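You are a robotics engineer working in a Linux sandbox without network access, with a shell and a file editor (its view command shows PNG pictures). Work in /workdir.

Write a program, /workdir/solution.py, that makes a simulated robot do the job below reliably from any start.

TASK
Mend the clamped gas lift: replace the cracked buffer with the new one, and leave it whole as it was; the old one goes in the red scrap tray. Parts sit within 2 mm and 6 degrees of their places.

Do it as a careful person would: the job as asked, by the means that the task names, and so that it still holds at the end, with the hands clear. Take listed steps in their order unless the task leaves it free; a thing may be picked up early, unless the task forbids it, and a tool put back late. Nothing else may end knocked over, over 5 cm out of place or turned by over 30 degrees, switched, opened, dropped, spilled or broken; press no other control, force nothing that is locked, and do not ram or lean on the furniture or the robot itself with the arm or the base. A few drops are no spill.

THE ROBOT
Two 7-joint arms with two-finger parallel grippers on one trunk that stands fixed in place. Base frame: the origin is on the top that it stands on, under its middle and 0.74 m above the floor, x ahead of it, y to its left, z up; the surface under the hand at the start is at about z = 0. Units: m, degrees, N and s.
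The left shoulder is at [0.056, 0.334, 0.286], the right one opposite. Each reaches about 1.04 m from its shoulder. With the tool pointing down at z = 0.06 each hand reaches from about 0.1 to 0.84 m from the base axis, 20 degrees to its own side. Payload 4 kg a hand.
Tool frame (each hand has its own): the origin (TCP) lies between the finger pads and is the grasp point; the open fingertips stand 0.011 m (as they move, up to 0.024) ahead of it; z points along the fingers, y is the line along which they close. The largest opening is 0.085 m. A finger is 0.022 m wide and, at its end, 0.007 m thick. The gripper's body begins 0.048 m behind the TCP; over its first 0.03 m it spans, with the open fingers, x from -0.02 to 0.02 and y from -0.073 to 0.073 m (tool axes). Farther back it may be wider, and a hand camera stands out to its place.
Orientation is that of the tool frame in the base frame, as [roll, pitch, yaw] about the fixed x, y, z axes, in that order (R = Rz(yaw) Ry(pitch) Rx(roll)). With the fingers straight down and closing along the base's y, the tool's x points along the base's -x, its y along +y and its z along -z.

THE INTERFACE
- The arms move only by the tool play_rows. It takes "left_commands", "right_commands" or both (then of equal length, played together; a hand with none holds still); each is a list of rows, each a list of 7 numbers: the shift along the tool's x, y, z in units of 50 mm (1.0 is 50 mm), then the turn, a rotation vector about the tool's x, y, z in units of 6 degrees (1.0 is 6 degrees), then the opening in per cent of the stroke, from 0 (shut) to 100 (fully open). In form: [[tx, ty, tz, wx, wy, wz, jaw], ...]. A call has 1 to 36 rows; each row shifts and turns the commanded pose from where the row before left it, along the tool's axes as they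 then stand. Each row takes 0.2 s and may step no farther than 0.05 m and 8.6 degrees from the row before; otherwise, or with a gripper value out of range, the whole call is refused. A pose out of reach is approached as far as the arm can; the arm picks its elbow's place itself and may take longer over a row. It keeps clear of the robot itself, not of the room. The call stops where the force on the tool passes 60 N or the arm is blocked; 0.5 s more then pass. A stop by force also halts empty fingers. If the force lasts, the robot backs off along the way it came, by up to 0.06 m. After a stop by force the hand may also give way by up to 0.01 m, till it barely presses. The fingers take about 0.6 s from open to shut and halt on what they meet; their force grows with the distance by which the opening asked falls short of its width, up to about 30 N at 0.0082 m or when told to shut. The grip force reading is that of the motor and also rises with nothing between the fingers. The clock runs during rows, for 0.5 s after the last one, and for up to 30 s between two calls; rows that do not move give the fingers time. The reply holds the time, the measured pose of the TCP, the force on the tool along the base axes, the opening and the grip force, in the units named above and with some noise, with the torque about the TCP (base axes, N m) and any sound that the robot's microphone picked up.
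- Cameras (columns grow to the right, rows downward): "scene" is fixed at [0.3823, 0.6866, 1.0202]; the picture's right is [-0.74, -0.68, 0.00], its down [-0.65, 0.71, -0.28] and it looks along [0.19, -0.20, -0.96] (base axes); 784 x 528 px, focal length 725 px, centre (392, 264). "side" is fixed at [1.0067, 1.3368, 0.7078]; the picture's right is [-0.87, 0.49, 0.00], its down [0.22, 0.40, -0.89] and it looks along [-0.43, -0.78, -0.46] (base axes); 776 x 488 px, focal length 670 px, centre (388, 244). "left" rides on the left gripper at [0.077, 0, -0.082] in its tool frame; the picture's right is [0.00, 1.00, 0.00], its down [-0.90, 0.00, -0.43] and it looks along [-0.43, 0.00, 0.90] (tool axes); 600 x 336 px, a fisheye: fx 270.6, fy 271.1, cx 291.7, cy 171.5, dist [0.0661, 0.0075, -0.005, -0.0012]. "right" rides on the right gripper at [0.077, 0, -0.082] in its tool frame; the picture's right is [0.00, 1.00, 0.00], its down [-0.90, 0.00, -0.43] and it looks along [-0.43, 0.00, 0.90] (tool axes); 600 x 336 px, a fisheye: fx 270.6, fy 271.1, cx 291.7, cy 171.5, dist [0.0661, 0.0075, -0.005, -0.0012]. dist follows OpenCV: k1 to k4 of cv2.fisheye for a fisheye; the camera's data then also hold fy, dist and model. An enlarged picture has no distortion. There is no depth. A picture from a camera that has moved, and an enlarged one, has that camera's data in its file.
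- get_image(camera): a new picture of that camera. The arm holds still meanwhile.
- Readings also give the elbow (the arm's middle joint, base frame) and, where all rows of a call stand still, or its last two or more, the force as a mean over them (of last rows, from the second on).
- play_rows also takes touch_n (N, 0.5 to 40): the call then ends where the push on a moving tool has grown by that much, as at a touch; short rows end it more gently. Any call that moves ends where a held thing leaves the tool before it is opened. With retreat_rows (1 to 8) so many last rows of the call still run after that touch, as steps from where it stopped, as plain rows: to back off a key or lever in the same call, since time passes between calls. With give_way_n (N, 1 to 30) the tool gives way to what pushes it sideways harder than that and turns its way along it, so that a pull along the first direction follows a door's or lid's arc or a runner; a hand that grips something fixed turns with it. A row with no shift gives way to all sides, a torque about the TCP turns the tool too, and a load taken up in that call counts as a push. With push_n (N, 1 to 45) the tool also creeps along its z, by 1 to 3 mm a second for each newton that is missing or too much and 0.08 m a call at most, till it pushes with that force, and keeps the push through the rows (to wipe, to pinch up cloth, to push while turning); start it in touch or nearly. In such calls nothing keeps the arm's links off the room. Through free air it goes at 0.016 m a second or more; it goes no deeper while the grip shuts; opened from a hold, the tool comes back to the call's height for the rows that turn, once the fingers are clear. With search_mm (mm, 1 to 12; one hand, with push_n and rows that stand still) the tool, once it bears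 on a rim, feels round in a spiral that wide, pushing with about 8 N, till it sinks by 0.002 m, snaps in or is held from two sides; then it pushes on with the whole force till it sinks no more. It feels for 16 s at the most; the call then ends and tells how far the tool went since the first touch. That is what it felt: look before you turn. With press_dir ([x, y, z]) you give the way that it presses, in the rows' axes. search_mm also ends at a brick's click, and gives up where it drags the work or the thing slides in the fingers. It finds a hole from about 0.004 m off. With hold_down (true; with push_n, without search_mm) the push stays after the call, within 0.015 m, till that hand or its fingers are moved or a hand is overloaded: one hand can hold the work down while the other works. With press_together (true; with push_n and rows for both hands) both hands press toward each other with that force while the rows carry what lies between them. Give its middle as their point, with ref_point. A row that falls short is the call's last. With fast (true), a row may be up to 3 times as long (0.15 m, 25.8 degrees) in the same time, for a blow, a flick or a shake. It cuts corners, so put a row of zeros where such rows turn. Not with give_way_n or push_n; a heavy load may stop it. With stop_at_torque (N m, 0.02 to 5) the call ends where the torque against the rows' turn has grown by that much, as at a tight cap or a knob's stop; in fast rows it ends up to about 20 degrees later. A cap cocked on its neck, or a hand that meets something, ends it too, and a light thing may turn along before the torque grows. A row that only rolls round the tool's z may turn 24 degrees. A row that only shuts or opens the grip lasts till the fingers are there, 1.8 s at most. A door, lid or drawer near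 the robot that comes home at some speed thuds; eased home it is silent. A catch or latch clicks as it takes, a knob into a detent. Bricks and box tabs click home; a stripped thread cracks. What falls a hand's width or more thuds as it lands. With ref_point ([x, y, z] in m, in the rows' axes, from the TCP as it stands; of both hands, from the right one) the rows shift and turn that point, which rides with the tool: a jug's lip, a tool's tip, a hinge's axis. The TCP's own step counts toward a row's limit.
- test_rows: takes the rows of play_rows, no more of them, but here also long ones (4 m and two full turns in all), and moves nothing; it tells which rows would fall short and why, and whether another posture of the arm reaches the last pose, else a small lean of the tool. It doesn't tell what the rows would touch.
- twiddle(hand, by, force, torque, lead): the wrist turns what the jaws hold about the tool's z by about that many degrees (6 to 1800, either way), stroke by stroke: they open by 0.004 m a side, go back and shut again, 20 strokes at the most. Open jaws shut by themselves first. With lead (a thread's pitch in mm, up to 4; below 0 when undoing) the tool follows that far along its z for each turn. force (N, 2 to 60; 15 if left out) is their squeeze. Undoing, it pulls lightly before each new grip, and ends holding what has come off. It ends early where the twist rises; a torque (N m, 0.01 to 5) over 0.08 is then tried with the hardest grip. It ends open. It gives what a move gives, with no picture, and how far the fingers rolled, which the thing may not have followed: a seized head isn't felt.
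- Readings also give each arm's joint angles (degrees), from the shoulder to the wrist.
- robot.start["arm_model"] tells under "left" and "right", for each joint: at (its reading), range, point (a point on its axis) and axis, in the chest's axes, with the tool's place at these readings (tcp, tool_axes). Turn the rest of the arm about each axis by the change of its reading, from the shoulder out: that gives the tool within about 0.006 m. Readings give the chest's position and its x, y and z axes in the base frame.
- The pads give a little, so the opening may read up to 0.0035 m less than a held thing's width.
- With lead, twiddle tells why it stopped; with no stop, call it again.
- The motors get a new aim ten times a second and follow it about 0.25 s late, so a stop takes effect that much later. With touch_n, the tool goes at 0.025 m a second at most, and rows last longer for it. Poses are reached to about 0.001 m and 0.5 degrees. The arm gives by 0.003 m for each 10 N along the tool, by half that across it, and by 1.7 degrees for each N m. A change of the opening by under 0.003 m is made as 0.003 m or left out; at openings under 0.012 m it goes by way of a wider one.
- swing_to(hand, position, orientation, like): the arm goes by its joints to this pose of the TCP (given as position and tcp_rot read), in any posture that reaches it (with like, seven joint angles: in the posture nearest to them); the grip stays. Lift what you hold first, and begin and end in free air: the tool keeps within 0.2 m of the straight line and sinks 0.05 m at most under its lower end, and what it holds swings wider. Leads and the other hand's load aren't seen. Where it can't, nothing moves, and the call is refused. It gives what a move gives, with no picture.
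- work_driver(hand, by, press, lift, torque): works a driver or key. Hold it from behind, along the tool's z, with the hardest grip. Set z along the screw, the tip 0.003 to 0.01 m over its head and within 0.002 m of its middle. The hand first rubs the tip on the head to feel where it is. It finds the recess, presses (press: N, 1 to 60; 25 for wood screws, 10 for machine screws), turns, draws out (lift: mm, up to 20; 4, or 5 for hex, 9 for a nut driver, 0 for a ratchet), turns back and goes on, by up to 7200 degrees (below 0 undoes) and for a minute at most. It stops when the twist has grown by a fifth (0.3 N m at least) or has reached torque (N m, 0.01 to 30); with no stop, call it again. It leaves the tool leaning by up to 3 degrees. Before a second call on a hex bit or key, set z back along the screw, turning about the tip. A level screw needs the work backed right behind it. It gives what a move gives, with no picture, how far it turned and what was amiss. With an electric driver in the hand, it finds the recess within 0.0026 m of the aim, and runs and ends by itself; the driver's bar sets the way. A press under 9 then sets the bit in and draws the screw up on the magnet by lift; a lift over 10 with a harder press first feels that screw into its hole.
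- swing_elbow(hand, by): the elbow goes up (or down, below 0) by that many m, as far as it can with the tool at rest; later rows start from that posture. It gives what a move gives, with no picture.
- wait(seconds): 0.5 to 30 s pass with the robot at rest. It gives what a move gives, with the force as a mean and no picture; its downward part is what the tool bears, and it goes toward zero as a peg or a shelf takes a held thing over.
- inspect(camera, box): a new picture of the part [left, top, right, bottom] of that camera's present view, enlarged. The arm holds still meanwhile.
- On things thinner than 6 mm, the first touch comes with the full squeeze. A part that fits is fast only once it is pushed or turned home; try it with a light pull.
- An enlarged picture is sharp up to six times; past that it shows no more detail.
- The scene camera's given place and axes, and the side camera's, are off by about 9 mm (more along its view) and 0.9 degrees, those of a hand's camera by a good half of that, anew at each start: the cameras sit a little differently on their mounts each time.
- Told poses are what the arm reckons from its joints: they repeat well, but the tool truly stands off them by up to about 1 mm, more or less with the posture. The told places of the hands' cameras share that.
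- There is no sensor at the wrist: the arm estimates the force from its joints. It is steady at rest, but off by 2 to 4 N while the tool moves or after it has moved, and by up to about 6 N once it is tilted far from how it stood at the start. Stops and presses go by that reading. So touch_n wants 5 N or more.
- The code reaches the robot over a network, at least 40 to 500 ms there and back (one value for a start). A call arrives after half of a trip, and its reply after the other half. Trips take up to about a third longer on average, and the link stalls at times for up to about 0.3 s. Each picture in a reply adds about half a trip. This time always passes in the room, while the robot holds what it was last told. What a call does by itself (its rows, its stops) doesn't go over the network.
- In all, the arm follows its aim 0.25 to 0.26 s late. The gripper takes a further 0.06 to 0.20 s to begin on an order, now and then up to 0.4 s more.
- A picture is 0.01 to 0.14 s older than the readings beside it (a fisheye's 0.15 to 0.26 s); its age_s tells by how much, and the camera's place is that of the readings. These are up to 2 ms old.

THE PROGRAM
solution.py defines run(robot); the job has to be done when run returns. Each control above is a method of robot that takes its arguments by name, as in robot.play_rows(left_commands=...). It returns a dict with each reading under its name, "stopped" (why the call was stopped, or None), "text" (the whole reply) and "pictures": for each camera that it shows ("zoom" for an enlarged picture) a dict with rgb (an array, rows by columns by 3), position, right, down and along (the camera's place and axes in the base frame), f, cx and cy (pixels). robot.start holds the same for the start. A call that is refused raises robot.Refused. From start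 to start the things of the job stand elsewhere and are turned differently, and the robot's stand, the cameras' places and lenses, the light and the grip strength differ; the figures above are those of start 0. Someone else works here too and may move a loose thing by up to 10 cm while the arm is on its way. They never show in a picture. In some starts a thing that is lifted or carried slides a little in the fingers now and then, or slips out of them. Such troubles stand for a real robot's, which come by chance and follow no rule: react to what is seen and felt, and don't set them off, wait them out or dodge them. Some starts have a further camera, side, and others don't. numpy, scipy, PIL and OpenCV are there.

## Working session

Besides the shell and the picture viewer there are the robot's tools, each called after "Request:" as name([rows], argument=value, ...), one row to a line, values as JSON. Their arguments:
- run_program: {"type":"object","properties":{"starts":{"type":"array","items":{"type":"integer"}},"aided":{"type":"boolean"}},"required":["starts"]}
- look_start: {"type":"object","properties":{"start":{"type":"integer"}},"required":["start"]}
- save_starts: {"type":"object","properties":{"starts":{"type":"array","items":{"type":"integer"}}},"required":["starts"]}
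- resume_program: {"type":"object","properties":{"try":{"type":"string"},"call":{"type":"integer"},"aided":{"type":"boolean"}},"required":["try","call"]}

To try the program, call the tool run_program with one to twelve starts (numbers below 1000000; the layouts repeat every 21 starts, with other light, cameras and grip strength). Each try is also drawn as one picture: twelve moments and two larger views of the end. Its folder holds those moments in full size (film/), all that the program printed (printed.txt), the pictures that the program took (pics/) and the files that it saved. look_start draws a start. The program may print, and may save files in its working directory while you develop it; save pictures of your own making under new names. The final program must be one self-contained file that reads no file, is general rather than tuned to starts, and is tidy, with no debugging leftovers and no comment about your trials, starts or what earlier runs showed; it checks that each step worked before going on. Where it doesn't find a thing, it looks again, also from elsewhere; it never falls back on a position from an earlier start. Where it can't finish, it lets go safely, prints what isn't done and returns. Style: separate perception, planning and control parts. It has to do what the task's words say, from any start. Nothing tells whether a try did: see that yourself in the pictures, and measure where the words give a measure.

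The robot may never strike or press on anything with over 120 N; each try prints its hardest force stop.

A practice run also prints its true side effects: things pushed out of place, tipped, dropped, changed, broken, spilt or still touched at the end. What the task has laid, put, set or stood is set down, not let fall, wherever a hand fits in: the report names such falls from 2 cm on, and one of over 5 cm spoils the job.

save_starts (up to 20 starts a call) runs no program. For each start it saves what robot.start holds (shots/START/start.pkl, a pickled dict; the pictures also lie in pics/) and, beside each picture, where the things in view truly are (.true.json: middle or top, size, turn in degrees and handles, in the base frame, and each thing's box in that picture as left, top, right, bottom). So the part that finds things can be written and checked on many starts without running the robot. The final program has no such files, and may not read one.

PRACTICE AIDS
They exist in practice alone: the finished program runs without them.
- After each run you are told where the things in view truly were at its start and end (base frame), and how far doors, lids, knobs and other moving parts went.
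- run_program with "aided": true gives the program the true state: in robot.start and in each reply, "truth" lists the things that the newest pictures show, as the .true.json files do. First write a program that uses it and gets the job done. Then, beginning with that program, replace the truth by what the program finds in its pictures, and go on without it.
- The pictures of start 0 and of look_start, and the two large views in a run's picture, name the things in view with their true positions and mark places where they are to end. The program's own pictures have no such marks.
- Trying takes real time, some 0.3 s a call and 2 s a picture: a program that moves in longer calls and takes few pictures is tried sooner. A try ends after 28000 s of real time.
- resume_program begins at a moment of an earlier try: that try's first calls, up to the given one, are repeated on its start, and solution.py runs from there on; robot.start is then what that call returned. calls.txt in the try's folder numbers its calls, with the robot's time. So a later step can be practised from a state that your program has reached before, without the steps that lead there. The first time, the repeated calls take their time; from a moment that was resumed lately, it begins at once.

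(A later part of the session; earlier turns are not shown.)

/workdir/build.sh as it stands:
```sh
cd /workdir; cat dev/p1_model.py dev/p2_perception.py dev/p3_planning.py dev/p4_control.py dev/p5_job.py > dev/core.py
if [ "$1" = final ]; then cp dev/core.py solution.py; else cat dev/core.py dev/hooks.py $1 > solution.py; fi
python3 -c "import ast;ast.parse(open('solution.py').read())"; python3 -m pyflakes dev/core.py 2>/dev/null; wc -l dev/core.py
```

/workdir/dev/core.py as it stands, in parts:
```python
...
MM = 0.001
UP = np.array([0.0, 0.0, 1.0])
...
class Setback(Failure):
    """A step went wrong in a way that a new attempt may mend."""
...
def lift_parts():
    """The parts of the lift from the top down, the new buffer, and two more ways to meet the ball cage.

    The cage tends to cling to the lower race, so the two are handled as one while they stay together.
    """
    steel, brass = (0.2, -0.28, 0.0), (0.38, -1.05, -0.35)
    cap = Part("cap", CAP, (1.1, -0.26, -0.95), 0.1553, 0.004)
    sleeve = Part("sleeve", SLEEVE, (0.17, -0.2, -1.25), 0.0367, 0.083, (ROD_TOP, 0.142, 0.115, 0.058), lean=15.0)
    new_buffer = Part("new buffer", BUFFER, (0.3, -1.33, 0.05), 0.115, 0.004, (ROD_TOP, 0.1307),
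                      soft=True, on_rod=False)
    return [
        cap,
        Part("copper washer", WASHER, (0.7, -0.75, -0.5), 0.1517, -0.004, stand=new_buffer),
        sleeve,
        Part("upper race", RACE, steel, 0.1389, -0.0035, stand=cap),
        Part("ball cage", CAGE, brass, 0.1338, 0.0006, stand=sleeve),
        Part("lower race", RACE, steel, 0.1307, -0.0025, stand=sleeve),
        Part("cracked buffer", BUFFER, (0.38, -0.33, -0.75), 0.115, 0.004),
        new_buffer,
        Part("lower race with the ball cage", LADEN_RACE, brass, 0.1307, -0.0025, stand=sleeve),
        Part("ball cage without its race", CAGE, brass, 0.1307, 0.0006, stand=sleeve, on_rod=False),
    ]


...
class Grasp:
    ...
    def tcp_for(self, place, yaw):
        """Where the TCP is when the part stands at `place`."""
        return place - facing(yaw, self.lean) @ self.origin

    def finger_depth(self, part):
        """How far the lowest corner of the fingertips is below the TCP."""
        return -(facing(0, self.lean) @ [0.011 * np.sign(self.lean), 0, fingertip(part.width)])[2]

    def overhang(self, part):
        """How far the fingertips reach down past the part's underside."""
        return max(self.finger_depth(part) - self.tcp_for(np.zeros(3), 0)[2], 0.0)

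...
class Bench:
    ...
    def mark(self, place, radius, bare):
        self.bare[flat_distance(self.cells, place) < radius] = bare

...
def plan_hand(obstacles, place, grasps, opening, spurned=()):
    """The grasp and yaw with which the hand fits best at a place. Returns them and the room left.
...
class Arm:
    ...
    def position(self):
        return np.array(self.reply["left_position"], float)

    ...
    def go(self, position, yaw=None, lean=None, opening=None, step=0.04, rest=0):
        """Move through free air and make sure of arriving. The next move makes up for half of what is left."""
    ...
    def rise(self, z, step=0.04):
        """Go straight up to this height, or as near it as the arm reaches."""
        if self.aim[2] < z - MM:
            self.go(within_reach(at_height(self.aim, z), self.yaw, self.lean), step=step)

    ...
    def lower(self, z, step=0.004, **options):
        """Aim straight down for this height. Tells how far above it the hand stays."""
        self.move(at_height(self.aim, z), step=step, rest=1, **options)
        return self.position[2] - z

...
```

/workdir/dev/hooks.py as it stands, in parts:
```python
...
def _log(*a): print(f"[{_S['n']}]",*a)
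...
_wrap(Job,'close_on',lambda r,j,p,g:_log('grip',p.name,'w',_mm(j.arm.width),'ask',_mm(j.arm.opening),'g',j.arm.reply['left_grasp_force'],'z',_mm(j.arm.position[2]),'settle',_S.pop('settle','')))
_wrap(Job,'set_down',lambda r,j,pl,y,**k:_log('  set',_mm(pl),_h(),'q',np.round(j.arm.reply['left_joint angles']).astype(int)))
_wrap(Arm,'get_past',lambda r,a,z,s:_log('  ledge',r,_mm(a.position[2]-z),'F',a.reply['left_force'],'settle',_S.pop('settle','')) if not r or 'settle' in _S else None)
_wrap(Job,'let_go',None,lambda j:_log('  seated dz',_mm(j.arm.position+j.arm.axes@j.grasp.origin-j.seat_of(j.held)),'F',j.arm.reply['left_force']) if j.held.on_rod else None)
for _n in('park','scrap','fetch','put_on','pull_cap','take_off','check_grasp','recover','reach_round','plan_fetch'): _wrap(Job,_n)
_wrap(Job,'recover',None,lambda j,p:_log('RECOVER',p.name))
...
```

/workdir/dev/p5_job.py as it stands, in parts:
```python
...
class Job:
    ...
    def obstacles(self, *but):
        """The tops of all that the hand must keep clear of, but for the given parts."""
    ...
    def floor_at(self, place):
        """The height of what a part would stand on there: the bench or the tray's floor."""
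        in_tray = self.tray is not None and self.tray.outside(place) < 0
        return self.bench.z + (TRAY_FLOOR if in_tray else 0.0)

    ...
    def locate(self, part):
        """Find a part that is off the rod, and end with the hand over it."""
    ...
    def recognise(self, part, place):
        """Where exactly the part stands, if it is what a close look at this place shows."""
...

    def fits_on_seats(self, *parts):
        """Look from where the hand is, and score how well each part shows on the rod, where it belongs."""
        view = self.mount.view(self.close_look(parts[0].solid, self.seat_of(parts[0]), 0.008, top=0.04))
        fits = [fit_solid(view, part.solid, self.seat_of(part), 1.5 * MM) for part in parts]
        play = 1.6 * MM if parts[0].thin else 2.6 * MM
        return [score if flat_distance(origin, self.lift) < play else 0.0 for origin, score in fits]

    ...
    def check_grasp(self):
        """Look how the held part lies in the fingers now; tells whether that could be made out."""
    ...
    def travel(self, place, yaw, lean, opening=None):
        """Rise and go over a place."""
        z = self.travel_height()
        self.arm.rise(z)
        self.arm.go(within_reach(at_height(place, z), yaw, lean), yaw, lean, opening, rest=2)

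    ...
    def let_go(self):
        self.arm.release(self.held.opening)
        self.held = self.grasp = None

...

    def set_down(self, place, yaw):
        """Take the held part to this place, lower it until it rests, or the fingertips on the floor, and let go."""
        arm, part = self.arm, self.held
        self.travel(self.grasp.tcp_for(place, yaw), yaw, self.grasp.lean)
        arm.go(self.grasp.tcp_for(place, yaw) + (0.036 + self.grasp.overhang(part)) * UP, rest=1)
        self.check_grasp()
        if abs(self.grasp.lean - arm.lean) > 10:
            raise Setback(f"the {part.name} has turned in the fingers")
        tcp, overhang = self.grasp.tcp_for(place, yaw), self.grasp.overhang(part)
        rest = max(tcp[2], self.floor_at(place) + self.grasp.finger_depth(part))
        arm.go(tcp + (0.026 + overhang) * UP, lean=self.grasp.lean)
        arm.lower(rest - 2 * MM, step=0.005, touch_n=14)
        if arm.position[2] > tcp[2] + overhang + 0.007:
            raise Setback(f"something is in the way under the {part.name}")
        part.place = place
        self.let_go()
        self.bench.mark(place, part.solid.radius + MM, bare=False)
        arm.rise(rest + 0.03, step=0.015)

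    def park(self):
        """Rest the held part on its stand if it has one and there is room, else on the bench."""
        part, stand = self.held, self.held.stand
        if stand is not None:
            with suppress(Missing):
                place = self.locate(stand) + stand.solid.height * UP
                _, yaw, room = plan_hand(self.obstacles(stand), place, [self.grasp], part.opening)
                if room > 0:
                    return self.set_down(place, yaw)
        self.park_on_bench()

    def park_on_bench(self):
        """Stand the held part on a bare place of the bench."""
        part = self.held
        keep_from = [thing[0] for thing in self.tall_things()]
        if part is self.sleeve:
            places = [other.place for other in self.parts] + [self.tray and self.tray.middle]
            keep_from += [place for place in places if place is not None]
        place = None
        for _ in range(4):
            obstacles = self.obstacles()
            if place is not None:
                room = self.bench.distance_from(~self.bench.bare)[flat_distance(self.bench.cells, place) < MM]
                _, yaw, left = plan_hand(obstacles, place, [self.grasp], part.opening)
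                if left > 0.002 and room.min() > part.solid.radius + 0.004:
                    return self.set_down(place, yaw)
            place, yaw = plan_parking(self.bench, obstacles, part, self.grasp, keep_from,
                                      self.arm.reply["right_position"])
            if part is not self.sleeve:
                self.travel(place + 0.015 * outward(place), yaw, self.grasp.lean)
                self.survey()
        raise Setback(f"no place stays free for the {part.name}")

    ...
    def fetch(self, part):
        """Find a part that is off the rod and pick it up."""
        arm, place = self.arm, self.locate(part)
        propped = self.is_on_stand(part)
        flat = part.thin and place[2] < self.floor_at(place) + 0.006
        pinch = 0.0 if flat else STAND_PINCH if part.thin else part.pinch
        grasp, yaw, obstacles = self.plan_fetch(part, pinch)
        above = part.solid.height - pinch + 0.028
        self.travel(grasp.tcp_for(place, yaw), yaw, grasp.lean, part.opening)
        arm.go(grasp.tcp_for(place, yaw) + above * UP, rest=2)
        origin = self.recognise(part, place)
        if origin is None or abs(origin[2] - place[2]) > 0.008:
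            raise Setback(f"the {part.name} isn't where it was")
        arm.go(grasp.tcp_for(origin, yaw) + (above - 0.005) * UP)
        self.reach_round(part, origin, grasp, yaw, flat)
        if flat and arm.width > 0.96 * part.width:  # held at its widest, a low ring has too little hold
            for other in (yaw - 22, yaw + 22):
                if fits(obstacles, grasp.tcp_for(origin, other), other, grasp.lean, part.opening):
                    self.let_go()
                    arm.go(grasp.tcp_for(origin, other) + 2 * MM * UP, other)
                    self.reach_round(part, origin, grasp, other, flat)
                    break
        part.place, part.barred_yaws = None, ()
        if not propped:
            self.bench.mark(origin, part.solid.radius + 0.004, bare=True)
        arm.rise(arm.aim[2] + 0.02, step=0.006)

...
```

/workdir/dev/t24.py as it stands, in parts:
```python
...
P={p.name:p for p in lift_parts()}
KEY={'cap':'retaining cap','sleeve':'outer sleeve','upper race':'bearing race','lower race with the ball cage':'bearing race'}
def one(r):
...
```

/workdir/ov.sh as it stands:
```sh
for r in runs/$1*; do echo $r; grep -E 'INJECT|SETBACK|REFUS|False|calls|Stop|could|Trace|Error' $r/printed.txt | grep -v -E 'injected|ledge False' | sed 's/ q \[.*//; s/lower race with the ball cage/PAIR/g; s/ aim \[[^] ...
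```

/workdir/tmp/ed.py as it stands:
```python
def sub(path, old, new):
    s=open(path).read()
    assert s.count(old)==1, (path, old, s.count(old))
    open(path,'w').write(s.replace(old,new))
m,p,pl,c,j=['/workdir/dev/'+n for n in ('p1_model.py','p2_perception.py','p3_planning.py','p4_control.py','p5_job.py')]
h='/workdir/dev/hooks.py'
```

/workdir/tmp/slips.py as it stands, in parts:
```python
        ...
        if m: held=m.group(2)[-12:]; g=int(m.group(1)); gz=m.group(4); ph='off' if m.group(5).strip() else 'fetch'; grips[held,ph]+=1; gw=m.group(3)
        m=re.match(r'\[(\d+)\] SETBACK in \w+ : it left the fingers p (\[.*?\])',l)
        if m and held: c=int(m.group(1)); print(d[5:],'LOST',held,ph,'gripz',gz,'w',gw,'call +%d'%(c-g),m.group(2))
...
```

View /workdir/tmp/a.png

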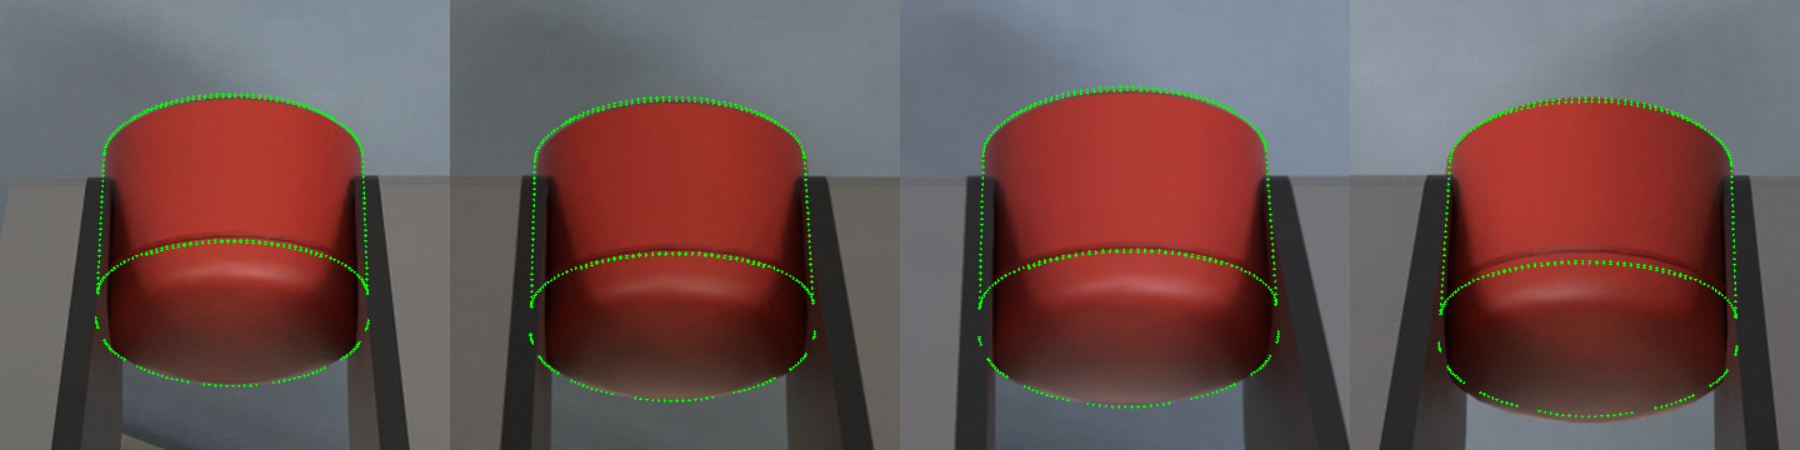

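```bash
cd /workdir/tmp; cat > e5.py <<'E'
from ed import *
s=open(j).read(); a=s.index('    def set_down(self'); b=s.index('    def park_on_bench')
new='''    def hover(self, place, yaw):
        """Take the held part to just above a place, and look how it lies in the fingers."""
        arm, part = self.arm, self.held
        self.travel(self.grasp.tcp_for(place, yaw), yaw, self.grasp.lean)
        arm.go(self.grasp.tcp_for(place, yaw) + (0.036 + self.grasp.overhang(part)) * UP, rest=2)
        self.check_grasp()
        if abs(self.grasp.lean - arm.lean) > 10:
            raise Setback(f"the {part.name} has turned in the fingers")

    def set_down(self, place):
        """Lower the held part on the place below until it rests, or the fingertips do, and let go."""
        arm, part, grasp = self.arm, self.held, self.grasp
        tcp = grasp.tcp_for(place, arm.yaw)
        rest = max(tcp[2], self.floor_at(place) + grasp.finger_depth(part))
        arm.go(tcp + (0.026 + grasp.overhang(part)) * UP, lean=grasp.lean)
        for depth in (2 * MM,) if part.thin else (2 * MM, 5 * MM, 8 * MM):
            if arm.lower(rest - depth, step=0.005, touch_n=14) > MM:
                break
        if arm.position[2] > tcp[2] + grasp.overhang(part) + 0.007:
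            raise Setback(f"something is in the way under the {part.name}")
        part.place = place
        self.let_go()
        self.bench.mark(place, part.solid.radius + MM, bare=False)
        arm.rise(rest + 0.03, step=0.015)

    def park(self):
        """Rest the held part on its stand if it has one and there is room, else on the bench."""
        part, stand = self.held, self.held.stand
        if stand is not None:
            with suppress(Missing):
                top = self.locate(stand) + stand.solid.height * UP
                _, yaw, room = plan_hand(self.obstacles(stand), top, [self.grasp], part.opening)
                if room > 0:
                    self.hover(top, yaw)
                    return self.set_down(self.confirm(stand) + stand.solid.height * UP)
        self.park_on_bench()

'''
open(j,'w').write(s[:a]+new+s[b:])
sub(j,'''                    return self.set_down(place, yaw)
''','''                    self.hover(place, yaw)
                    return self.set_down(place)
''')
sub(j,'''        self.set_down(place, yaw)
        if not self.is_in_tray''','''        self.hover(place, yaw)
        self.set_down(place)
        if not self.is_in_tray''')
sub(j,'''        origin = self.recognise(part, place)
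        if origin is None or abs(origin[2] - place[2]) > 0.008:
            raise Setback(f"the {part.name} isn't where it was")
''','''        origin = self.confirm(part)
''')
sub(j,'''    def fits_on_seats(self, *parts):''','''    def confirm(self, part):
        """Look from close by that a part is still where it was found; returns its exact place."""
        origin = self.recognise(part, part.place)
        if origin is None or abs(origin[2] - part.place[2]) > 0.008:
            raise Setback(f"the {part.name} isn't where it was")
        return origin

    def fits_on_seats(self, *parts):''')
sub(h,"lambda r,j,pl,y,**k:_log('  set'","lambda r,j,pl,**k:_log('  set'")
sub(h,"'reach_round','plan_fetch')","'reach_round','plan_fetch','hover','confirm')")
E
python3 e5.py; cd ..; sh build.sh dev/x2.py; sed -n 14,26p dev/x2.py >/dev/null
```

```text
1589 dev/core.py
```

Request:
run_program(starts=[5,6,17,1,4,8,2,3,7,9], aided=true)

```text
start 5: the program ran to its end; ended at 593 s after 358 calls; force stops 0; side effects: none; picture: runs/063_start5/film.png
truly, at the start (base frame, m): new buffer middle [0.48, 0.482, 0.008], turned 168.0 degrees; outer sleeve middle [0.708, 0.508, 0.094], turned -135.0 degrees; copper washer middle [0.708, 0.508, 0.153], turned -135.0 degrees; retaining cap middle [0.708, 0.508, 0.163], turned -135.0 degrees; scrap tray top [0.582, 0.401, 0.004], turned -130.0 degrees; red scrap tray middle [0.582, 0.401, 0.013], turned -130.0 degrees
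truly, at the end (base frame, m): new buffer middle [0.708, 0.509, 0.123], turned 37.0 degrees; bearing race middle [0.588, 0.426, 0.006], turned 161.0 degrees; ball cage middle [0.477, 0.428, 0.003], turned -167.0 degrees; bearing race middle [0.569, 0.539, 0.016], turned -112.0 degrees; outer sleeve middle [0.425, 0.297, 0.058], turned -162.0 degrees; copper washer middle [0.535, 0.454, 0.001], turned 158.0 degrees; retaining cap middle [0.569, 0.539, 0.007], turned 150.0 degrees; cracked buffer middle [0.567, 0.346, 0.012], turned -169.0 degrees; scrap tray top [0.576, 0.38, 0.004], turned -131.0 degrees; red scrap tray middle [0.576, 0.38, 0.013], turned -131.0 degrees; leaflet middle [0.686, 0.275, 0.133], turned -135.0 degrees

start 6: the program ran to its end; ended at 874 s after 531 calls; force stops 0; side effects: none; picture: runs/063_start6/film.png
truly, at the start (base frame, m): new buffer middle [0.645, 0.654, 0.008], turned 101.0 degrees; outer sleeve middle [0.708, 0.508, 0.094], turned -135.0 degrees; copper washer middle [0.708, 0.508, 0.153], turned -135.0 degrees; retaining cap middle [0.708, 0.508, 0.163], turned -135.0 degrees; scrap tray top [0.474, 0.346, 0.004], turned -135.0 degrees; red scrap tray middle [0.474, 0.346, 0.013], turned -135.0 degrees
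truly, at the end (base frame, m): new buffer middle [0.708, 0.508, 0.123], turned -39.0 degrees; outer sleeve middle [0.707, 0.509, 0.094], turned -142.0 degrees; copper washer middle [0.708, 0.508, 0.153], turned 16.0 degrees; retaining cap middle [0.708, 0.508, 0.163], turned -121.0 degrees; cracked buffer middle [0.476, 0.345, 0.012], turned -163.0 degrees; scrap tray top [0.475, 0.346, 0.004], turned -135.0 degrees; red scrap tray middle [0.475, 0.346, 0.013], turned -135.0 degrees; leaflet middle [0.727, 0.286, 0.133], turned -132.0 degrees

start 17: the program ran to its end; ended at 441 s after 359 calls; force stops 0; side effects: gl cage on the floor; picture: runs/063_start17/film.png
truly, at the start (base frame, m): new buffer middle [0.592, 0.596, 0.008], turned 101.0 degrees; outer sleeve middle [0.708, 0.508, 0.094], turned -135.0 degrees; copper washer middle [0.708, 0.508, 0.153], turned -135.0 degrees; retaining cap middle [0.708, 0.508, 0.163], turned -135.0 degrees; scrap tray top [0.594, 0.376, 0.004], turned -130.0 degrees
truly, at the end (base frame, m):

start 1: the program ran to its end; ended at 716 s after 492 calls; force stops 0; side effects: none; picture: runs/063_start1/film.png
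truly, at the start (base frame, m): new buffer middle [0.617, 0.452, 0.008], turned -166.0 degrees; outer sleeve middle [0.708, 0.508, 0.094], turned -135.0 degrees; copper washer middle [0.708, 0.508, 0.153], turned -135.0 degrees; retaining cap middle [0.708, 0.508, 0.163], turned -135.0 degrees; scrap tray top [0.47, 0.406, 0.004], turned 114.0 degrees; red scrap tray middle [0.47, 0.406, 0.013], turned 114.0 degrees
truly, at the end (base frame, m): new buffer middle [0.708, 0.509, 0.123], turned -74.0 degrees; outer sleeve middle [0.708, 0.509, 0.094], turned -141.0 degrees; copper washer middle [0.708, 0.509, 0.153], turned -32.0 degrees; retaining cap middle [0.708, 0.508, 0.163], turned 144.0 degrees; cracked buffer middle [0.471, 0.405, 0.012], turned 93.0 degrees; scrap tray top [0.47, 0.406, 0.004], turned 114.0 degrees; red scrap tray middle [0.47, 0.406, 0.013], turned 114.0 degrees; leaflet middle [0.689, 0.229, 0.133], turned -131.0 degrees

start 4: the program ran to its end; ended at 465 s after 240 calls; force stops 5, the hardest at 60 N; side effects: none; picture: runs/063_start4/film.png
truly, at the start (base frame, m): new buffer middle [0.596, 0.522, 0.008], turned 144.0 degrees; outer sleeve middle [0.673, 0.473, 0.094], turned -135.0 degrees; copper washer middle [0.673, 0.473, 0.153], turned -135.0 degrees; retaining cap middle [0.673, 0.473, 0.163], turned -135.0 degrees; scrap tray top [0.438, 0.391, 0.004], turned -153.0 degrees; red scrap tray middle [0.438, 0.391, 0.013], turned -153.0 degrees; leaflet middle [0.641, 0.214, 0.133], turned -139.0 degrees
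truly, at the end (base frame, m): new buffer middle [0.673, 0.473, 0.123], turned 35.0 degrees; bearing race middle [0.615, 0.409, 0.002], turned 137.0 degrees; ball cage middle [0.627, 0.424, 0.004], turned 36.0 degrees; bearing race middle [0.568, 0.377, 0.016], turned -142.0 degrees; outer sleeve middle [0.472, 0.28, 0.058], turned -155.0 degrees; copper washer middle [0.438, 0.39, 0.02], turned -18.0 degrees; retaining cap middle [0.568, 0.377, 0.007], turned -129.0 degrees; cracked buffer middle [0.438, 0.39, 0.012], turned 161.0 degrees; scrap tray top [0.438, 0.391, 0.004], turned -153.0 degrees; red scrap tray middle [0.438, 0.391, 0.013], turned -153.0 degrees; leaflet middle [0.641, 0.214, 0.133], turned -139.0 degrees

start 8: the program ran to its end; ended at 576 s after 325 calls; force stops 0; side effects: none; picture: runs/063_start8/film.png
truly, at the start (base frame, m): new buffer middle [0.604, 0.38, 0.008], turned 131.0 degrees; outer sleeve middle [0.708, 0.508, 0.094], turned -135.0 degrees; copper washer middle [0.708, 0.508, 0.153], turned -135.0 degrees; retaining cap middle [0.708, 0.508, 0.163], turned -135.0 degrees; scrap tray top [0.513, 0.479, 0.004], turned 55.0 degrees; red scrap tray middle [0.513, 0.479, 0.013], turned 55.0 degrees; leaflet middle [0.744, 0.269, 0.133], turned -134.0 degrees
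truly, at the end (base frame, m): new buffer middle [0.708, 0.508, 0.123], turned -151.0 degrees; outer sleeve middle [0.708, 0.509, 0.094], turned -137.0 degrees; copper washer middle [0.659, 0.475, 0.006], turned 40.0 degrees; retaining cap middle [0.561, 0.33, 0.007], turned 163.0 degrees; cracked buffer middle [0.512, 0.478, 0.012], turned -140.0 degrees; scrap tray top [0.513, 0.479, 0.004], turned 55.0 degrees; red scrap tray middle [0.513, 0.479, 0.013], turned 55.0 degrees; leaflet middle [0.744, 0.269, 0.133], turned -134.0 degrees

start 2: the program ran to its end; ended at 591 s after 390 calls; force stops 0; side effects: none; picture: runs/063_start2/film.png
truly, at the start (base frame, m): new buffer middle [0.615, 0.541, 0.008], turned 100.0 degrees; outer sleeve middle [0.708, 0.508, 0.094], turned -135.0 degrees; copper washer middle [0.708, 0.508, 0.153], turned -135.0 degrees; retaining cap middle [0.708, 0.508, 0.163], turned -135.0 degrees; scrap tray top [0.505, 0.464, 0.004], turned 50.0 degrees; red scrap tray middle [0.505, 0.464, 0.013], turned 50.0 degrees
truly, at the end (base frame, m): new buffer middle [0.708, 0.509, 0.123], turned 159.0 degrees; outer sleeve middle [0.708, 0.509, 0.094], turned -136.0 degrees; copper washer middle [0.708, 0.509, 0.153], turned 105.0 degrees; retaining cap middle [0.708, 0.508, 0.163], turned -120.0 degrees; cracked buffer middle [0.506, 0.462, 0.012], turned -149.0 degrees; scrap tray top [0.505, 0.464, 0.004], turned 50.0 degrees; red scrap tray middle [0.505, 0.464, 0.013], turned 50.0 degrees; leaflet middle [0.688, 0.262, 0.133], turned -132.0 degrees

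start 3: the program ran to its end; ended at 871 s after 519 calls; force stops 0; side effects: none; picture: runs/063_start3/film.png
truly, at the start (base frame, m): new buffer middle [0.567, 0.5, 0.008], turned 52.0 degrees; outer sleeve middle [0.708, 0.508, 0.094], turned -135.0 degrees; copper washer middle [0.708, 0.508, 0.153], turned -135.0 degrees; retaining cap middle [0.708, 0.508, 0.163], turned -135.0 degrees; scrap tray top [0.475, 0.346, 0.004], turned -135.0 degrees; red scrap tray middle [0.475, 0.346, 0.013], turned -135.0 degrees; leaflet middle [0.715, 0.305, 0.133], turned -137.0 degrees
truly, at the end (base frame, m): new buffer middle [0.708, 0.508, 0.123], turned 50.0 degrees; outer sleeve middle [0.708, 0.509, 0.094], turned -137.0 degrees; copper washer middle [0.708, 0.509, 0.153], turned -74.0 degrees; retaining cap middle [0.708, 0.508, 0.163], turned 180.0 degrees; cracked buffer middle [0.482, 0.363, 0.012], turned -172.0 degrees; scrap tray top [0.453, 0.334, 0.004], turned -142.0 degrees; red scrap tray middle [0.453, 0.334, 0.013], turned -142.0 degrees; leaflet middle [0.715, 0.305, 0.133], turned -137.0 degrees

start 7: the program ran to its end; ended at 476 s after 352 calls; force stops 0; side effects: none; picture: runs/063_start7/film.png
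truly, at the start (base frame, m): new buffer middle [0.55, 0.52, 0.008], turned -170.0 degrees; outer sleeve middle [0.708, 0.508, 0.094], turned -135.0 degrees; copper washer middle [0.708, 0.508, 0.153], turned -135.0 degrees; retaining cap middle [0.708, 0.508, 0.163], turned -135.0 degrees; scrap tray top [0.475, 0.346, 0.004], turned -135.0 degrees; red scrap tray middle [0.475, 0.346, 0.013], turned -135.0 degrees
truly, at the end (base frame, m): new buffer middle [0.708, 0.509, 0.123], turned -174.0 degrees; bearing race middle [0.686, 0.547, 0.006], turned -121.0 degrees; ball cage middle [0.708, 0.508, 0.137], turned -30.0 degrees; bearing race middle [0.708, 0.508, 0.133], turned -75.0 degrees; outer sleeve middle [0.501, 0.476, 0.058], turned -133.0 degrees; copper washer middle [0.475, 0.346, 0.02], turned -155.0 degrees; retaining cap middle [0.61, 0.405, 0.007], turned -129.0 degrees; cracked buffer middle [0.475, 0.345, 0.012], turned -147.0 degrees; scrap tray top [0.474, 0.346, 0.004], turned -135.0 degrees; red scrap tray middle [0.474, 0.346, 0.013], turned -135.0 degrees; leaflet middle [0.701, 0.256, 0.133], turned -135.0 degrees

start 9: the program ran to its end; ended at 424 s after 285 calls; force stops 0; side effects: none; picture: runs/063_start9/film.png
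truly, at the start (base frame, m): new buffer middle [0.656, 0.594, 0.008], turned 96.0 degrees; outer sleeve middle [0.708, 0.508, 0.094], turned -135.0 degrees; copper washer middle [0.708, 0.508, 0.153], turned -135.0 degrees; retaining cap middle [0.708, 0.508, 0.163], turned -135.0 degrees; scrap tray top [0.475, 0.346, 0.004], turned -135.0 degrees; red scrap tray middle [0.475, 0.346, 0.013], turned -135.0 degrees
truly, at the end (base frame, m): new buffer middle [0.708, 0.508, 0.123], turned 149.0 degrees; bearing race middle [0.708, 0.508, 0.133], turned 106.0 degrees; ball cage middle [0.708, 0.509, 0.137], turned 105.0 degrees; bearing race middle [0.675, 0.462, 0.007], turned 101.0 degrees; outer sleeve middle [0.489, 0.47, 0.058], turned -133.0 degrees; copper washer middle [0.67, 0.392, 0.001], turned 87.0 degrees; retaining cap middle [0.596, 0.411, 0.007], turned -131.0 degrees; cracked buffer middle [0.476, 0.344, 0.012], turned -163.0 degrees; scrap tray top [0.475, 0.346, 0.004], turned -135.0 degrees; red scrap tray middle [0.475, 0.346, 0.013], turned -135.0 degrees; leaflet middle [0.741, 0.304, 0.133], turned -138.0 degrees
```

```bash
cd /workdir; sh ov.sh 063 200 16 | grep -v '^calls' | sed 's/SETBACK in/SB/; s/Not done.*//; s/ p \[/ [/'
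```

```text
runs/063_start1
[56] INJECT copper washer [650.6 467.4 207.4] [('copper wa', [652, 567, 1], 180)]
[88] INJECT upper race [614.3 533.2 206.5] []
[101] INJECT PAIR [575.6 344.2 207.3] []
[260] SB move : it left the fingers [603.1 362.  206.3] w 0.0201
[277] SB move : it left the fingers [708.8 508.4 206.1] w 0.0207
[280]   seat lower race False [-2.7 -0.5] 0.26;
[294] SB move : it left the fingers [692.3 419.5  32.9] w 0.0204
[307] SB move : it left the fingers [696.  423.  206.3] w 0.0196
[370] SB move : it left the fingers [629.6 534.9  39.6] w 0.0196
runs/063_start17
[199] INJECT PAIR [504.9 355.7 206.2] []
Stopped: the cage without its race wasn't found. 
runs/063_start2
[201] INJECT PAIR [512.5 359.2 207.4] [('r', [463, 325, 2], 0), ('cage', [463, 325, 6], 0), ('r', [595, 412, 16], 0)]
[228] SB plan_fetch : the sleeve was in the way of the PAIR [589.4 566.  207.3] w 0.0698
[323] INJECT copper washer [594. 483. 207.] [('copper wa', [640, 431, 1], 180)]
runs/063_start3
[106] INJECT PAIR [667.6 578.4 206.6] [('r', [676, 565, 2], 0), ('cage', [676, 565, 6], 0), ('r', [586, 430, 16], 0)]
[147] INJECT copper washer [509.1 383.7 206.8] [('copper wa', [525, 414, 1], 0)]
[200] SB plan_fetch : the sleeve was in the way of the PAIR [565.9 537.4 207.7] w 0.0699
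[210] SB move : it left the fingers [675.8 565.6  38.4] w 0.0203
[312] INJECT upper race [614.6 447.9 207.2] [('r', [603, 559, 2], 0)]
[348] SB plan_fetch : the sleeve was in the way of the upper race [530.  499.9 207. ] w 0.0699
[414] SB move : it left the fingers [525.6 413.7  34.7] w 0.0192
[427] SB move : it left the fingers [527.4 411.8 207.2] w 0.022
[443] SB close_on : the fingers didn't close on the copper washer [559.  360.8  26.4] w 0.0376
[478] SB reach_round : the fingers don't get down round the cap [529.1 383.7  34.9] w 0.0289
runs/063_start4
[108] INJECT PAIR [613.9 410.3 207.1] [('r', [615, 409, 2], 180), ('cage', [627, 424, 4], 11), ('r', [568, 377, 16], 0)]
[208] SB reach_round : the fingers don't get down round the cage without its race [631.9 426.1  32.3] w 0.0333
[214] SB go : the arm was stopped on its way [625.5 424.4  94.8] w 0.0325
[220] SB go : the arm was stopped on its way [624.2 423.2  77.7] w 0.0325
[226] SB go : the arm was stopped on its way [623.5 423.2  80.1] w 0.0325
[232] SB go : the arm was stopped on its way [624.4 424.8  76.9] w 0.0325
[238] SB go : the arm was stopped on its way [626.6 425.5 109.8] w 0.0325
Stopped: cage without its race: the arm was stopped on its way. 
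runs/063_start5
[105] INJECT PAIR [553.5 386.1 206.9] [('r', [600, 452, 15], 111), ('cage', [590, 404, 7], 180), ('r', [569, 539, 16], 0)]
[148] INJECT copper washer [541.8 440.7 207.8] [('copper wa', [535, 454, 1], 0)]
[254] SB reach_round : the fingers don't get down round the cage without its race [592.5 404.5  35.7] w 0.032
[287] SB reach_round : the fingers don't get down round the lower race [604.1 452.2  47.3] w 0.0348
[302] SB close_on : the fingers didn't close on the lower race [602.9 450.6  31.5] w 0.0352
[317] SB close_on : the fingers didn't close on the lower race [599.7 445.   32.1] w 0.0352
[332] SB close_on : the fingers didn't close on the lower race [595.4 438.   31.9] w 0.0352
[341] SB reach_round : the fingers don't get down round the lower race [592.1 432.   47.9] w 0.0352
[356] SB close_on : the fingers didn't close on the lower race [591.8 431.8  30.9] w 0.0348
Stopped: lower race: the fingers didn't close on the lower race. 
runs/063_start6
[198] INJECT PAIR [682.6 512.9 206.7] [('r', [650, 525, 2], 0), ('cage', [629, 549, 3], 180), ('r', [604, 406, 16], 0)]
[203]   seat lower race with the  False [-0.6 -0.7] 0.17;
[233] SB plan_fetch : the sleeve was in the way of the cage without its race [494.  470.3 265.2] w 0.0699
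[250] SB move : it left the fingers [590.4 559.4  59.7] w 0.0182
[258] SB confirm : the cage without its race isn't where it was [594.9 561.7  55.4] w 0.0323
[285] SB plan_fetch : the sleeve was in the way of the cage without its race [619.9 595.5 207.8] w 0.0699
[331] SB plan_fetch : the sleeve was in the way of the lower race [482.4 469.8 206.8] w 0.0703
[390] INJECT upper race [655.3 456.1 206.2] [('r', [708, 509, 133], 1), ('cage', [708, 509, 137], 179), ('r', [646, 450, 2], 0)]
[458] INJECT copper washer [602.5 434.  207.1] [('copper wa', [556, 404, 1], 0)]
runs/063_start7
[107] INJECT PAIR [677.4 561.4 206.9] [('r', [686, 547, 6], 24), ('cage', [645, 569, 3], 0), ('r', [609, 405, 16], 0)]
[232] SB plan_fetch : the sleeve was in the way of the cage without its race [499.6 476.2 207.8] w 0.07
[315] SB confirm : the upper race isn't where it was [686.1 547.4  57.6] w 0.0357
[322] SB confirm : the upper race isn't where it was [685.3 547.3  57.9] w 0.0357
[329] SB confirm : the upper race isn't where it was [684.7 547.7  57.4] w 0.0357
[336] SB confirm : the upper race isn't where it was [684.3 547.2  57.8] w 0.0357
[343] SB confirm : the upper race isn't where it was [684.3 547.6  57.2] w 0.0357
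[350] SB confirm : the upper race isn't where it was [684.6 547.   56.8] w 0.0357
Stopped: upper race: the upper race isn't where it was. 
runs/063_start8
[56] INJECT copper washer [669.4 454.2 206.2] [('copper wa', [659, 475, 6], 159)]
[181] INJECT PAIR [528.1 371.6 207.4] [('r', [477, 331, 2], 0), ('cage', [477, 331, 6], 0), ('r', [559, 332, 16], 7)]
[208] SB plan_fetch : the sleeve was in the way of the PAIR [420.9 231.2 207.1] w 0.07
[288] SB confirm : the copper washer isn't where it was [653.3 477.7  57. ] w 0.0384
[295] SB confirm : the copper washer isn't where it was [653.3 477.4  57.2] w 0.0384
[302] SB confirm : the copper washer isn't where it was [653.7 477.1  56.3] w 0.0384
[309] SB confirm : the copper washer isn't where it was [653.2 477.6  57.6] w 0.0384
[316] SB confirm : the copper washer isn't where it was [652.4 478.1  56.7] w 0.0384
[323] SB confirm : the copper washer isn't where it was [653.1 477.   56.3] w 0.0384
Stopped: copper washer: the copper washer isn't where it was. 
runs/063_start9
[57] INJECT copper washer [697.2 533.4 206.9] [('copper wa', [670, 392, 1], 0)]
[60]   seat copper washer False [-1.5  0.1] 0.16;
[108] INJECT PAIR [602.6 524.3 206.9] [('r', [618, 522, 2], 0), ('cage', [618, 524, 6], 0), ('r', [600, 412, 16], 0)]
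[189] SB plan_fetch : the sleeve was in the way of the cage without its race [488.4 470.8 206.2] w 0.0699
[279] INJECT upper race [629.4 439.6 206.4] [('r', [708, 508, 133], 0), ('cage', [708, 509, 137], 0), ('r', [675, 462, 7], 154)]
Stopped: the hand can't get at the upper race. 
```

```bash
cd /workdir; for r in runs/063*; do grep -v '^ *$' $r/printed.txt | sed 's/lower race with the ball cage/PAIR/; s/ball cage without its race/cage/' | awk -v r=${r#runs/063_} '/seen/{h=$0; sub(/.*\| /,"",h)} /\] grip/{z=$0; sub(/.* z /,"",z); if (z+0<33 && $0 !~ /cap|buffer/) {s=$0; sub(/ ask [0-9.]*/,"",s); sub(/settle.*/,"",s); printf "\n%s %s (%s)", r, s, h; on=1} else on=0} on&&/left the fingers/{s=$0; sub(/.*fingers p/,"",s); sub(/aim.*/,"",s); printf " LOST %s",s; on=0} on&&/  grasp/{s=$0; sub(/.*grasp/,"",s); sub(/score/,"",s); printf " |%s",s; on=0}'; done | cut -c1-190; echo; grep -n "def reach_round" -B32 -A16 dev/p5_job.py | sed -n 1,34p >/dev/null
```

```text
start1 [230] grip cage w 20.4 g 17.0 z 23.9  (yaw -105 lean 0 room 11) | [-0.5 -0.  23.7] -> [-1.5  0.  24.5] lean 0.0->0.0  0.63 w 20.4
start1 [254] grip lower race w 24.8 g 17.6 z 23.9  (yaw -42 lean 0 room 12)
start1 [258] grip lower race w 23.1 g 17.5 z 23.8  (yaw -42 lean 0 room 12) LOST  [603.1 362.  206.3] 
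start1 [270] grip lower race w 24.8 g 19.2 z 23.8  (yaw -41 lean 0 room 10)
start1 [274] grip lower race w 23.1 g 18.7 z 23.8  (yaw -41 lean 0 room 10) LOST  [708.8 508.4 206.1] 
start1 [293] grip lower race w 23.6 g 17.7 z 27.4  (yaw -22 lean 24 room -4) LOST  [692.3 419.5  32.9] 
start1 [305] grip lower race w 23.1 g 18.6 z 26.4  (yaw -14 lean 24 room -7) LOST  [696.  423.  206.3] 
start1 [317] grip lower race w 23.1 g 16.7 z 26.3  (yaw -14 lean 24 room -8) | [10.5  0.  23.9] -> [ 9.9  0.  24.5] lean 24.0->24.0  0.48 w 23.1
start1 [339] grip ball cage w 21.9 g 18.5 z 24.1  (yaw -12 lean 0 room 12)
start1 [343] grip ball cage w 20.4 g 17.8 z 24.0  (yaw -12 lean 0 room 12) | [ 1.9  0.  23.8] -> [ 0.4  0.  24.8] lean 0.0->0.0  0.67 w 20.4
start1 [365] grip upper race w 24.8 g 17.9 z 23.9  (yaw -138 lean 0 room 5)
start1 [369] grip upper race w 23.1 g 18.3 z 23.8  (yaw -138 lean 0 room 5) LOST  [629.6 534.9  39.6] 
start1 [381] grip upper race w 24.8 g 20.4 z 23.8  (yaw -138 lean 0 room 5)
start1 [385] grip upper race w 23.1 g 18.2 z 24.2  (yaw -138 lean 0 room 5) | [-1.6 -0.  24. ] -> [-1.6  0.  24.1] lean 0.0->0.0  0.51 w 23.1
start1 [435] grip copper washer w 26.0 g 17.2 z 25.5  (yaw -113 lean 12 room 4) | [ 6.7 -0.  24.4] -> [ 6.   0.  24.6] lean 12.0->12.0  0.60 w 26.0
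start2 [237] grip PAIR w 23.0 g 21.9 z 23.9  (yaw -23 lean 0 room 12) | [ 0.5 -0.  23.8] -> [ 0.3  0.  24.3] lean 0.0->0.0  0.66 w 23.0
start2 [337] grip copper washer w 25.9 g 17.6 z 23.6  (yaw -13 lean 0 room 5) | [ 1.3 -0.  23.5] -> [ 1.   0.  23.5] lean 0.0->0.0  0.62 w 25.9
start3 [209] grip PAIR w 23.2 g 17.2 z 26.0  (yaw -62 lean 12 room -1) LOST  [675.8 565.6  38.4] 
start3 [236] grip cage w 20.7 g 18.7 z 29.7  (yaw -47 lean 24 room -0) | [10.2 -0.  27.8] -> [ 5.9  0.  29.8] lean 24.0->24.0  0.31 w 20.7
start3 [262] grip lower race w 23.2 g 18.0 z 26.4  (yaw -47 lean 24 room -1) | [10.1 -0.  24.2] -> [ 9.5  0.  24.5] lean 24.0->24.0  0.55 w 23.2
start3 [284] grip ball cage w 20.3 g 19.1 z 25.8  (yaw -22 lean 12 room 10) | [ 6.8 -0.  24.7] -> [ 6.   0.  25.4] lean 12.0->12.0  0.67 w 20.3
start3 [357] grip upper race w 23.2 g 18.6 z 23.8  (yaw -15 lean 0 room 5) | [ 0.9 -0.  23.6] -> [ 0.3  0.  23.9] lean 0.0->0.0  0.57 w 23.2
start3 [413] grip copper washer w 27.9 g 18.7 z 23.8  (yaw -117 lean 0 room 4) LOST  [525.6 413.7  34.7] 
start3 [425] grip copper washer w 27.9 g 19.1 z 23.6  (yaw -118 lean 0 room 3) LOST  [527.4 411.8 207.2] 
start3 [453] grip copper washer w 26.0 g 18.6 z 23.8  (yaw -169 lean 0 room 5) | [-1.  -0.  23.6] -> [-1.   0.  23.6] lean 0.0->0.0  0.62 w 26.0
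start5 [264] grip cage w 20.4 g 18.0 z 28.0  (yaw -67 lean 0 room 6) | [ 1.  -0.  23.8] -> [-0.5  0.  24.4] lean 0.0->0.0  0.67 w 20.4
start6 [243] grip cage w 20.5 g 17.6 z 23.7  (yaw -249 lean 0 room 5) LOST  [590.4 559.4  59.7] 
start6 [294] grip cage w 20.5 g 17.7 z 23.9  (yaw -224 lean 0 room 9) | [-0.7  0.  24.1] -> [-2.3 -0.  24.8] lean 0.0->-0.3  0.68 w 20.5
start6 [340] grip lower race w 23.2 g 17.7 z 25.9  (yaw -42 lean 24 room 9) | [ 9.5 -0.  24.3] -> [ 9.  -0.  25.1] lean 24.0->24.0  0.54 w 23.2
start6 [362] grip ball cage w 21.7 g 17.5 z 25.5  (yaw -120 lean 12 room 8) | [ 5.1 -0.  25.2] -> [ 4.5 -0.  26. ] lean 12.0->11.6  0.73 w 21.7
start6 [400] grip upper race w 23.9 g 17.9 z 23.6  (yaw -93 lean 0 room 3) | [-0.1 -0.  23.8] -> [-0.5 -0.  24.2] lean 0.0->0.0  0.61 w 23.9
start6 [472] grip copper washer w 27.7 g 17.6 z 23.7  (yaw -149 lean 0 room 12)
start6 [476] grip copper washer w 25.5 g 17.3 z 23.7  (yaw -149 lean 0 room 12) | [-1.2 -0.  23.9] -> [ 2.3  0.  23.7] lean 0.0->0.0  0.64 w 25.5
start7 [241] grip cage w 20.4 g 19.0 z 25.8  (yaw -23 lean 12 room 12) | [ 7.  -0.  24.6] -> [ 5.9  0.  25.5] lean 12.0->12.0  0.66 w 20.4
start7 [290] grip ball cage w 20.4 g 19.2 z 24.1  (yaw -96 lean 0 room 12) | [ 0.  -0.  23.8] -> [-0.8  0.  24.6] lean 0.0->0.0  0.68 w 20.4
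start8 [217] grip PAIR w 23.2 g 20.0 z 24.3  (yaw -22 lean 0 room 12) | [ 0.6 -0.  23.5] -> [-0.9 -0.  24.7] lean 0.0->0.0  0.64 w 23.2
start9 [201] grip cage w 20.5 g 17.4 z 27.1  (yaw -236 lean 0 room 12) | [-0.3  0.  26.7] -> [ 2.7 -0.  22.9] lean 0.0->-0.3  0.63 w 20.5
start9 [225] grip lower race w 23.2 g 17.6 z 24.0  (yaw -236 lean 0 room 11) | [-0.9  0.  23.6] -> [ 0.2 -0.  23.1] lean 0.0->0.0  0.56 w 23.2
start9 [247] grip ball cage w 21.6 g 17.2 z 23.9  (yaw 1 lean 0 room 12)
start9 [251] grip ball cage w 20.5 g 17.4 z 24.2  (yaw 1 lean 0 room 12) | [ 1.1 -0.  23.8] -> [-0.1 -0.  24.2] lean 0.0->-0.3  0.67 w 20.5
```

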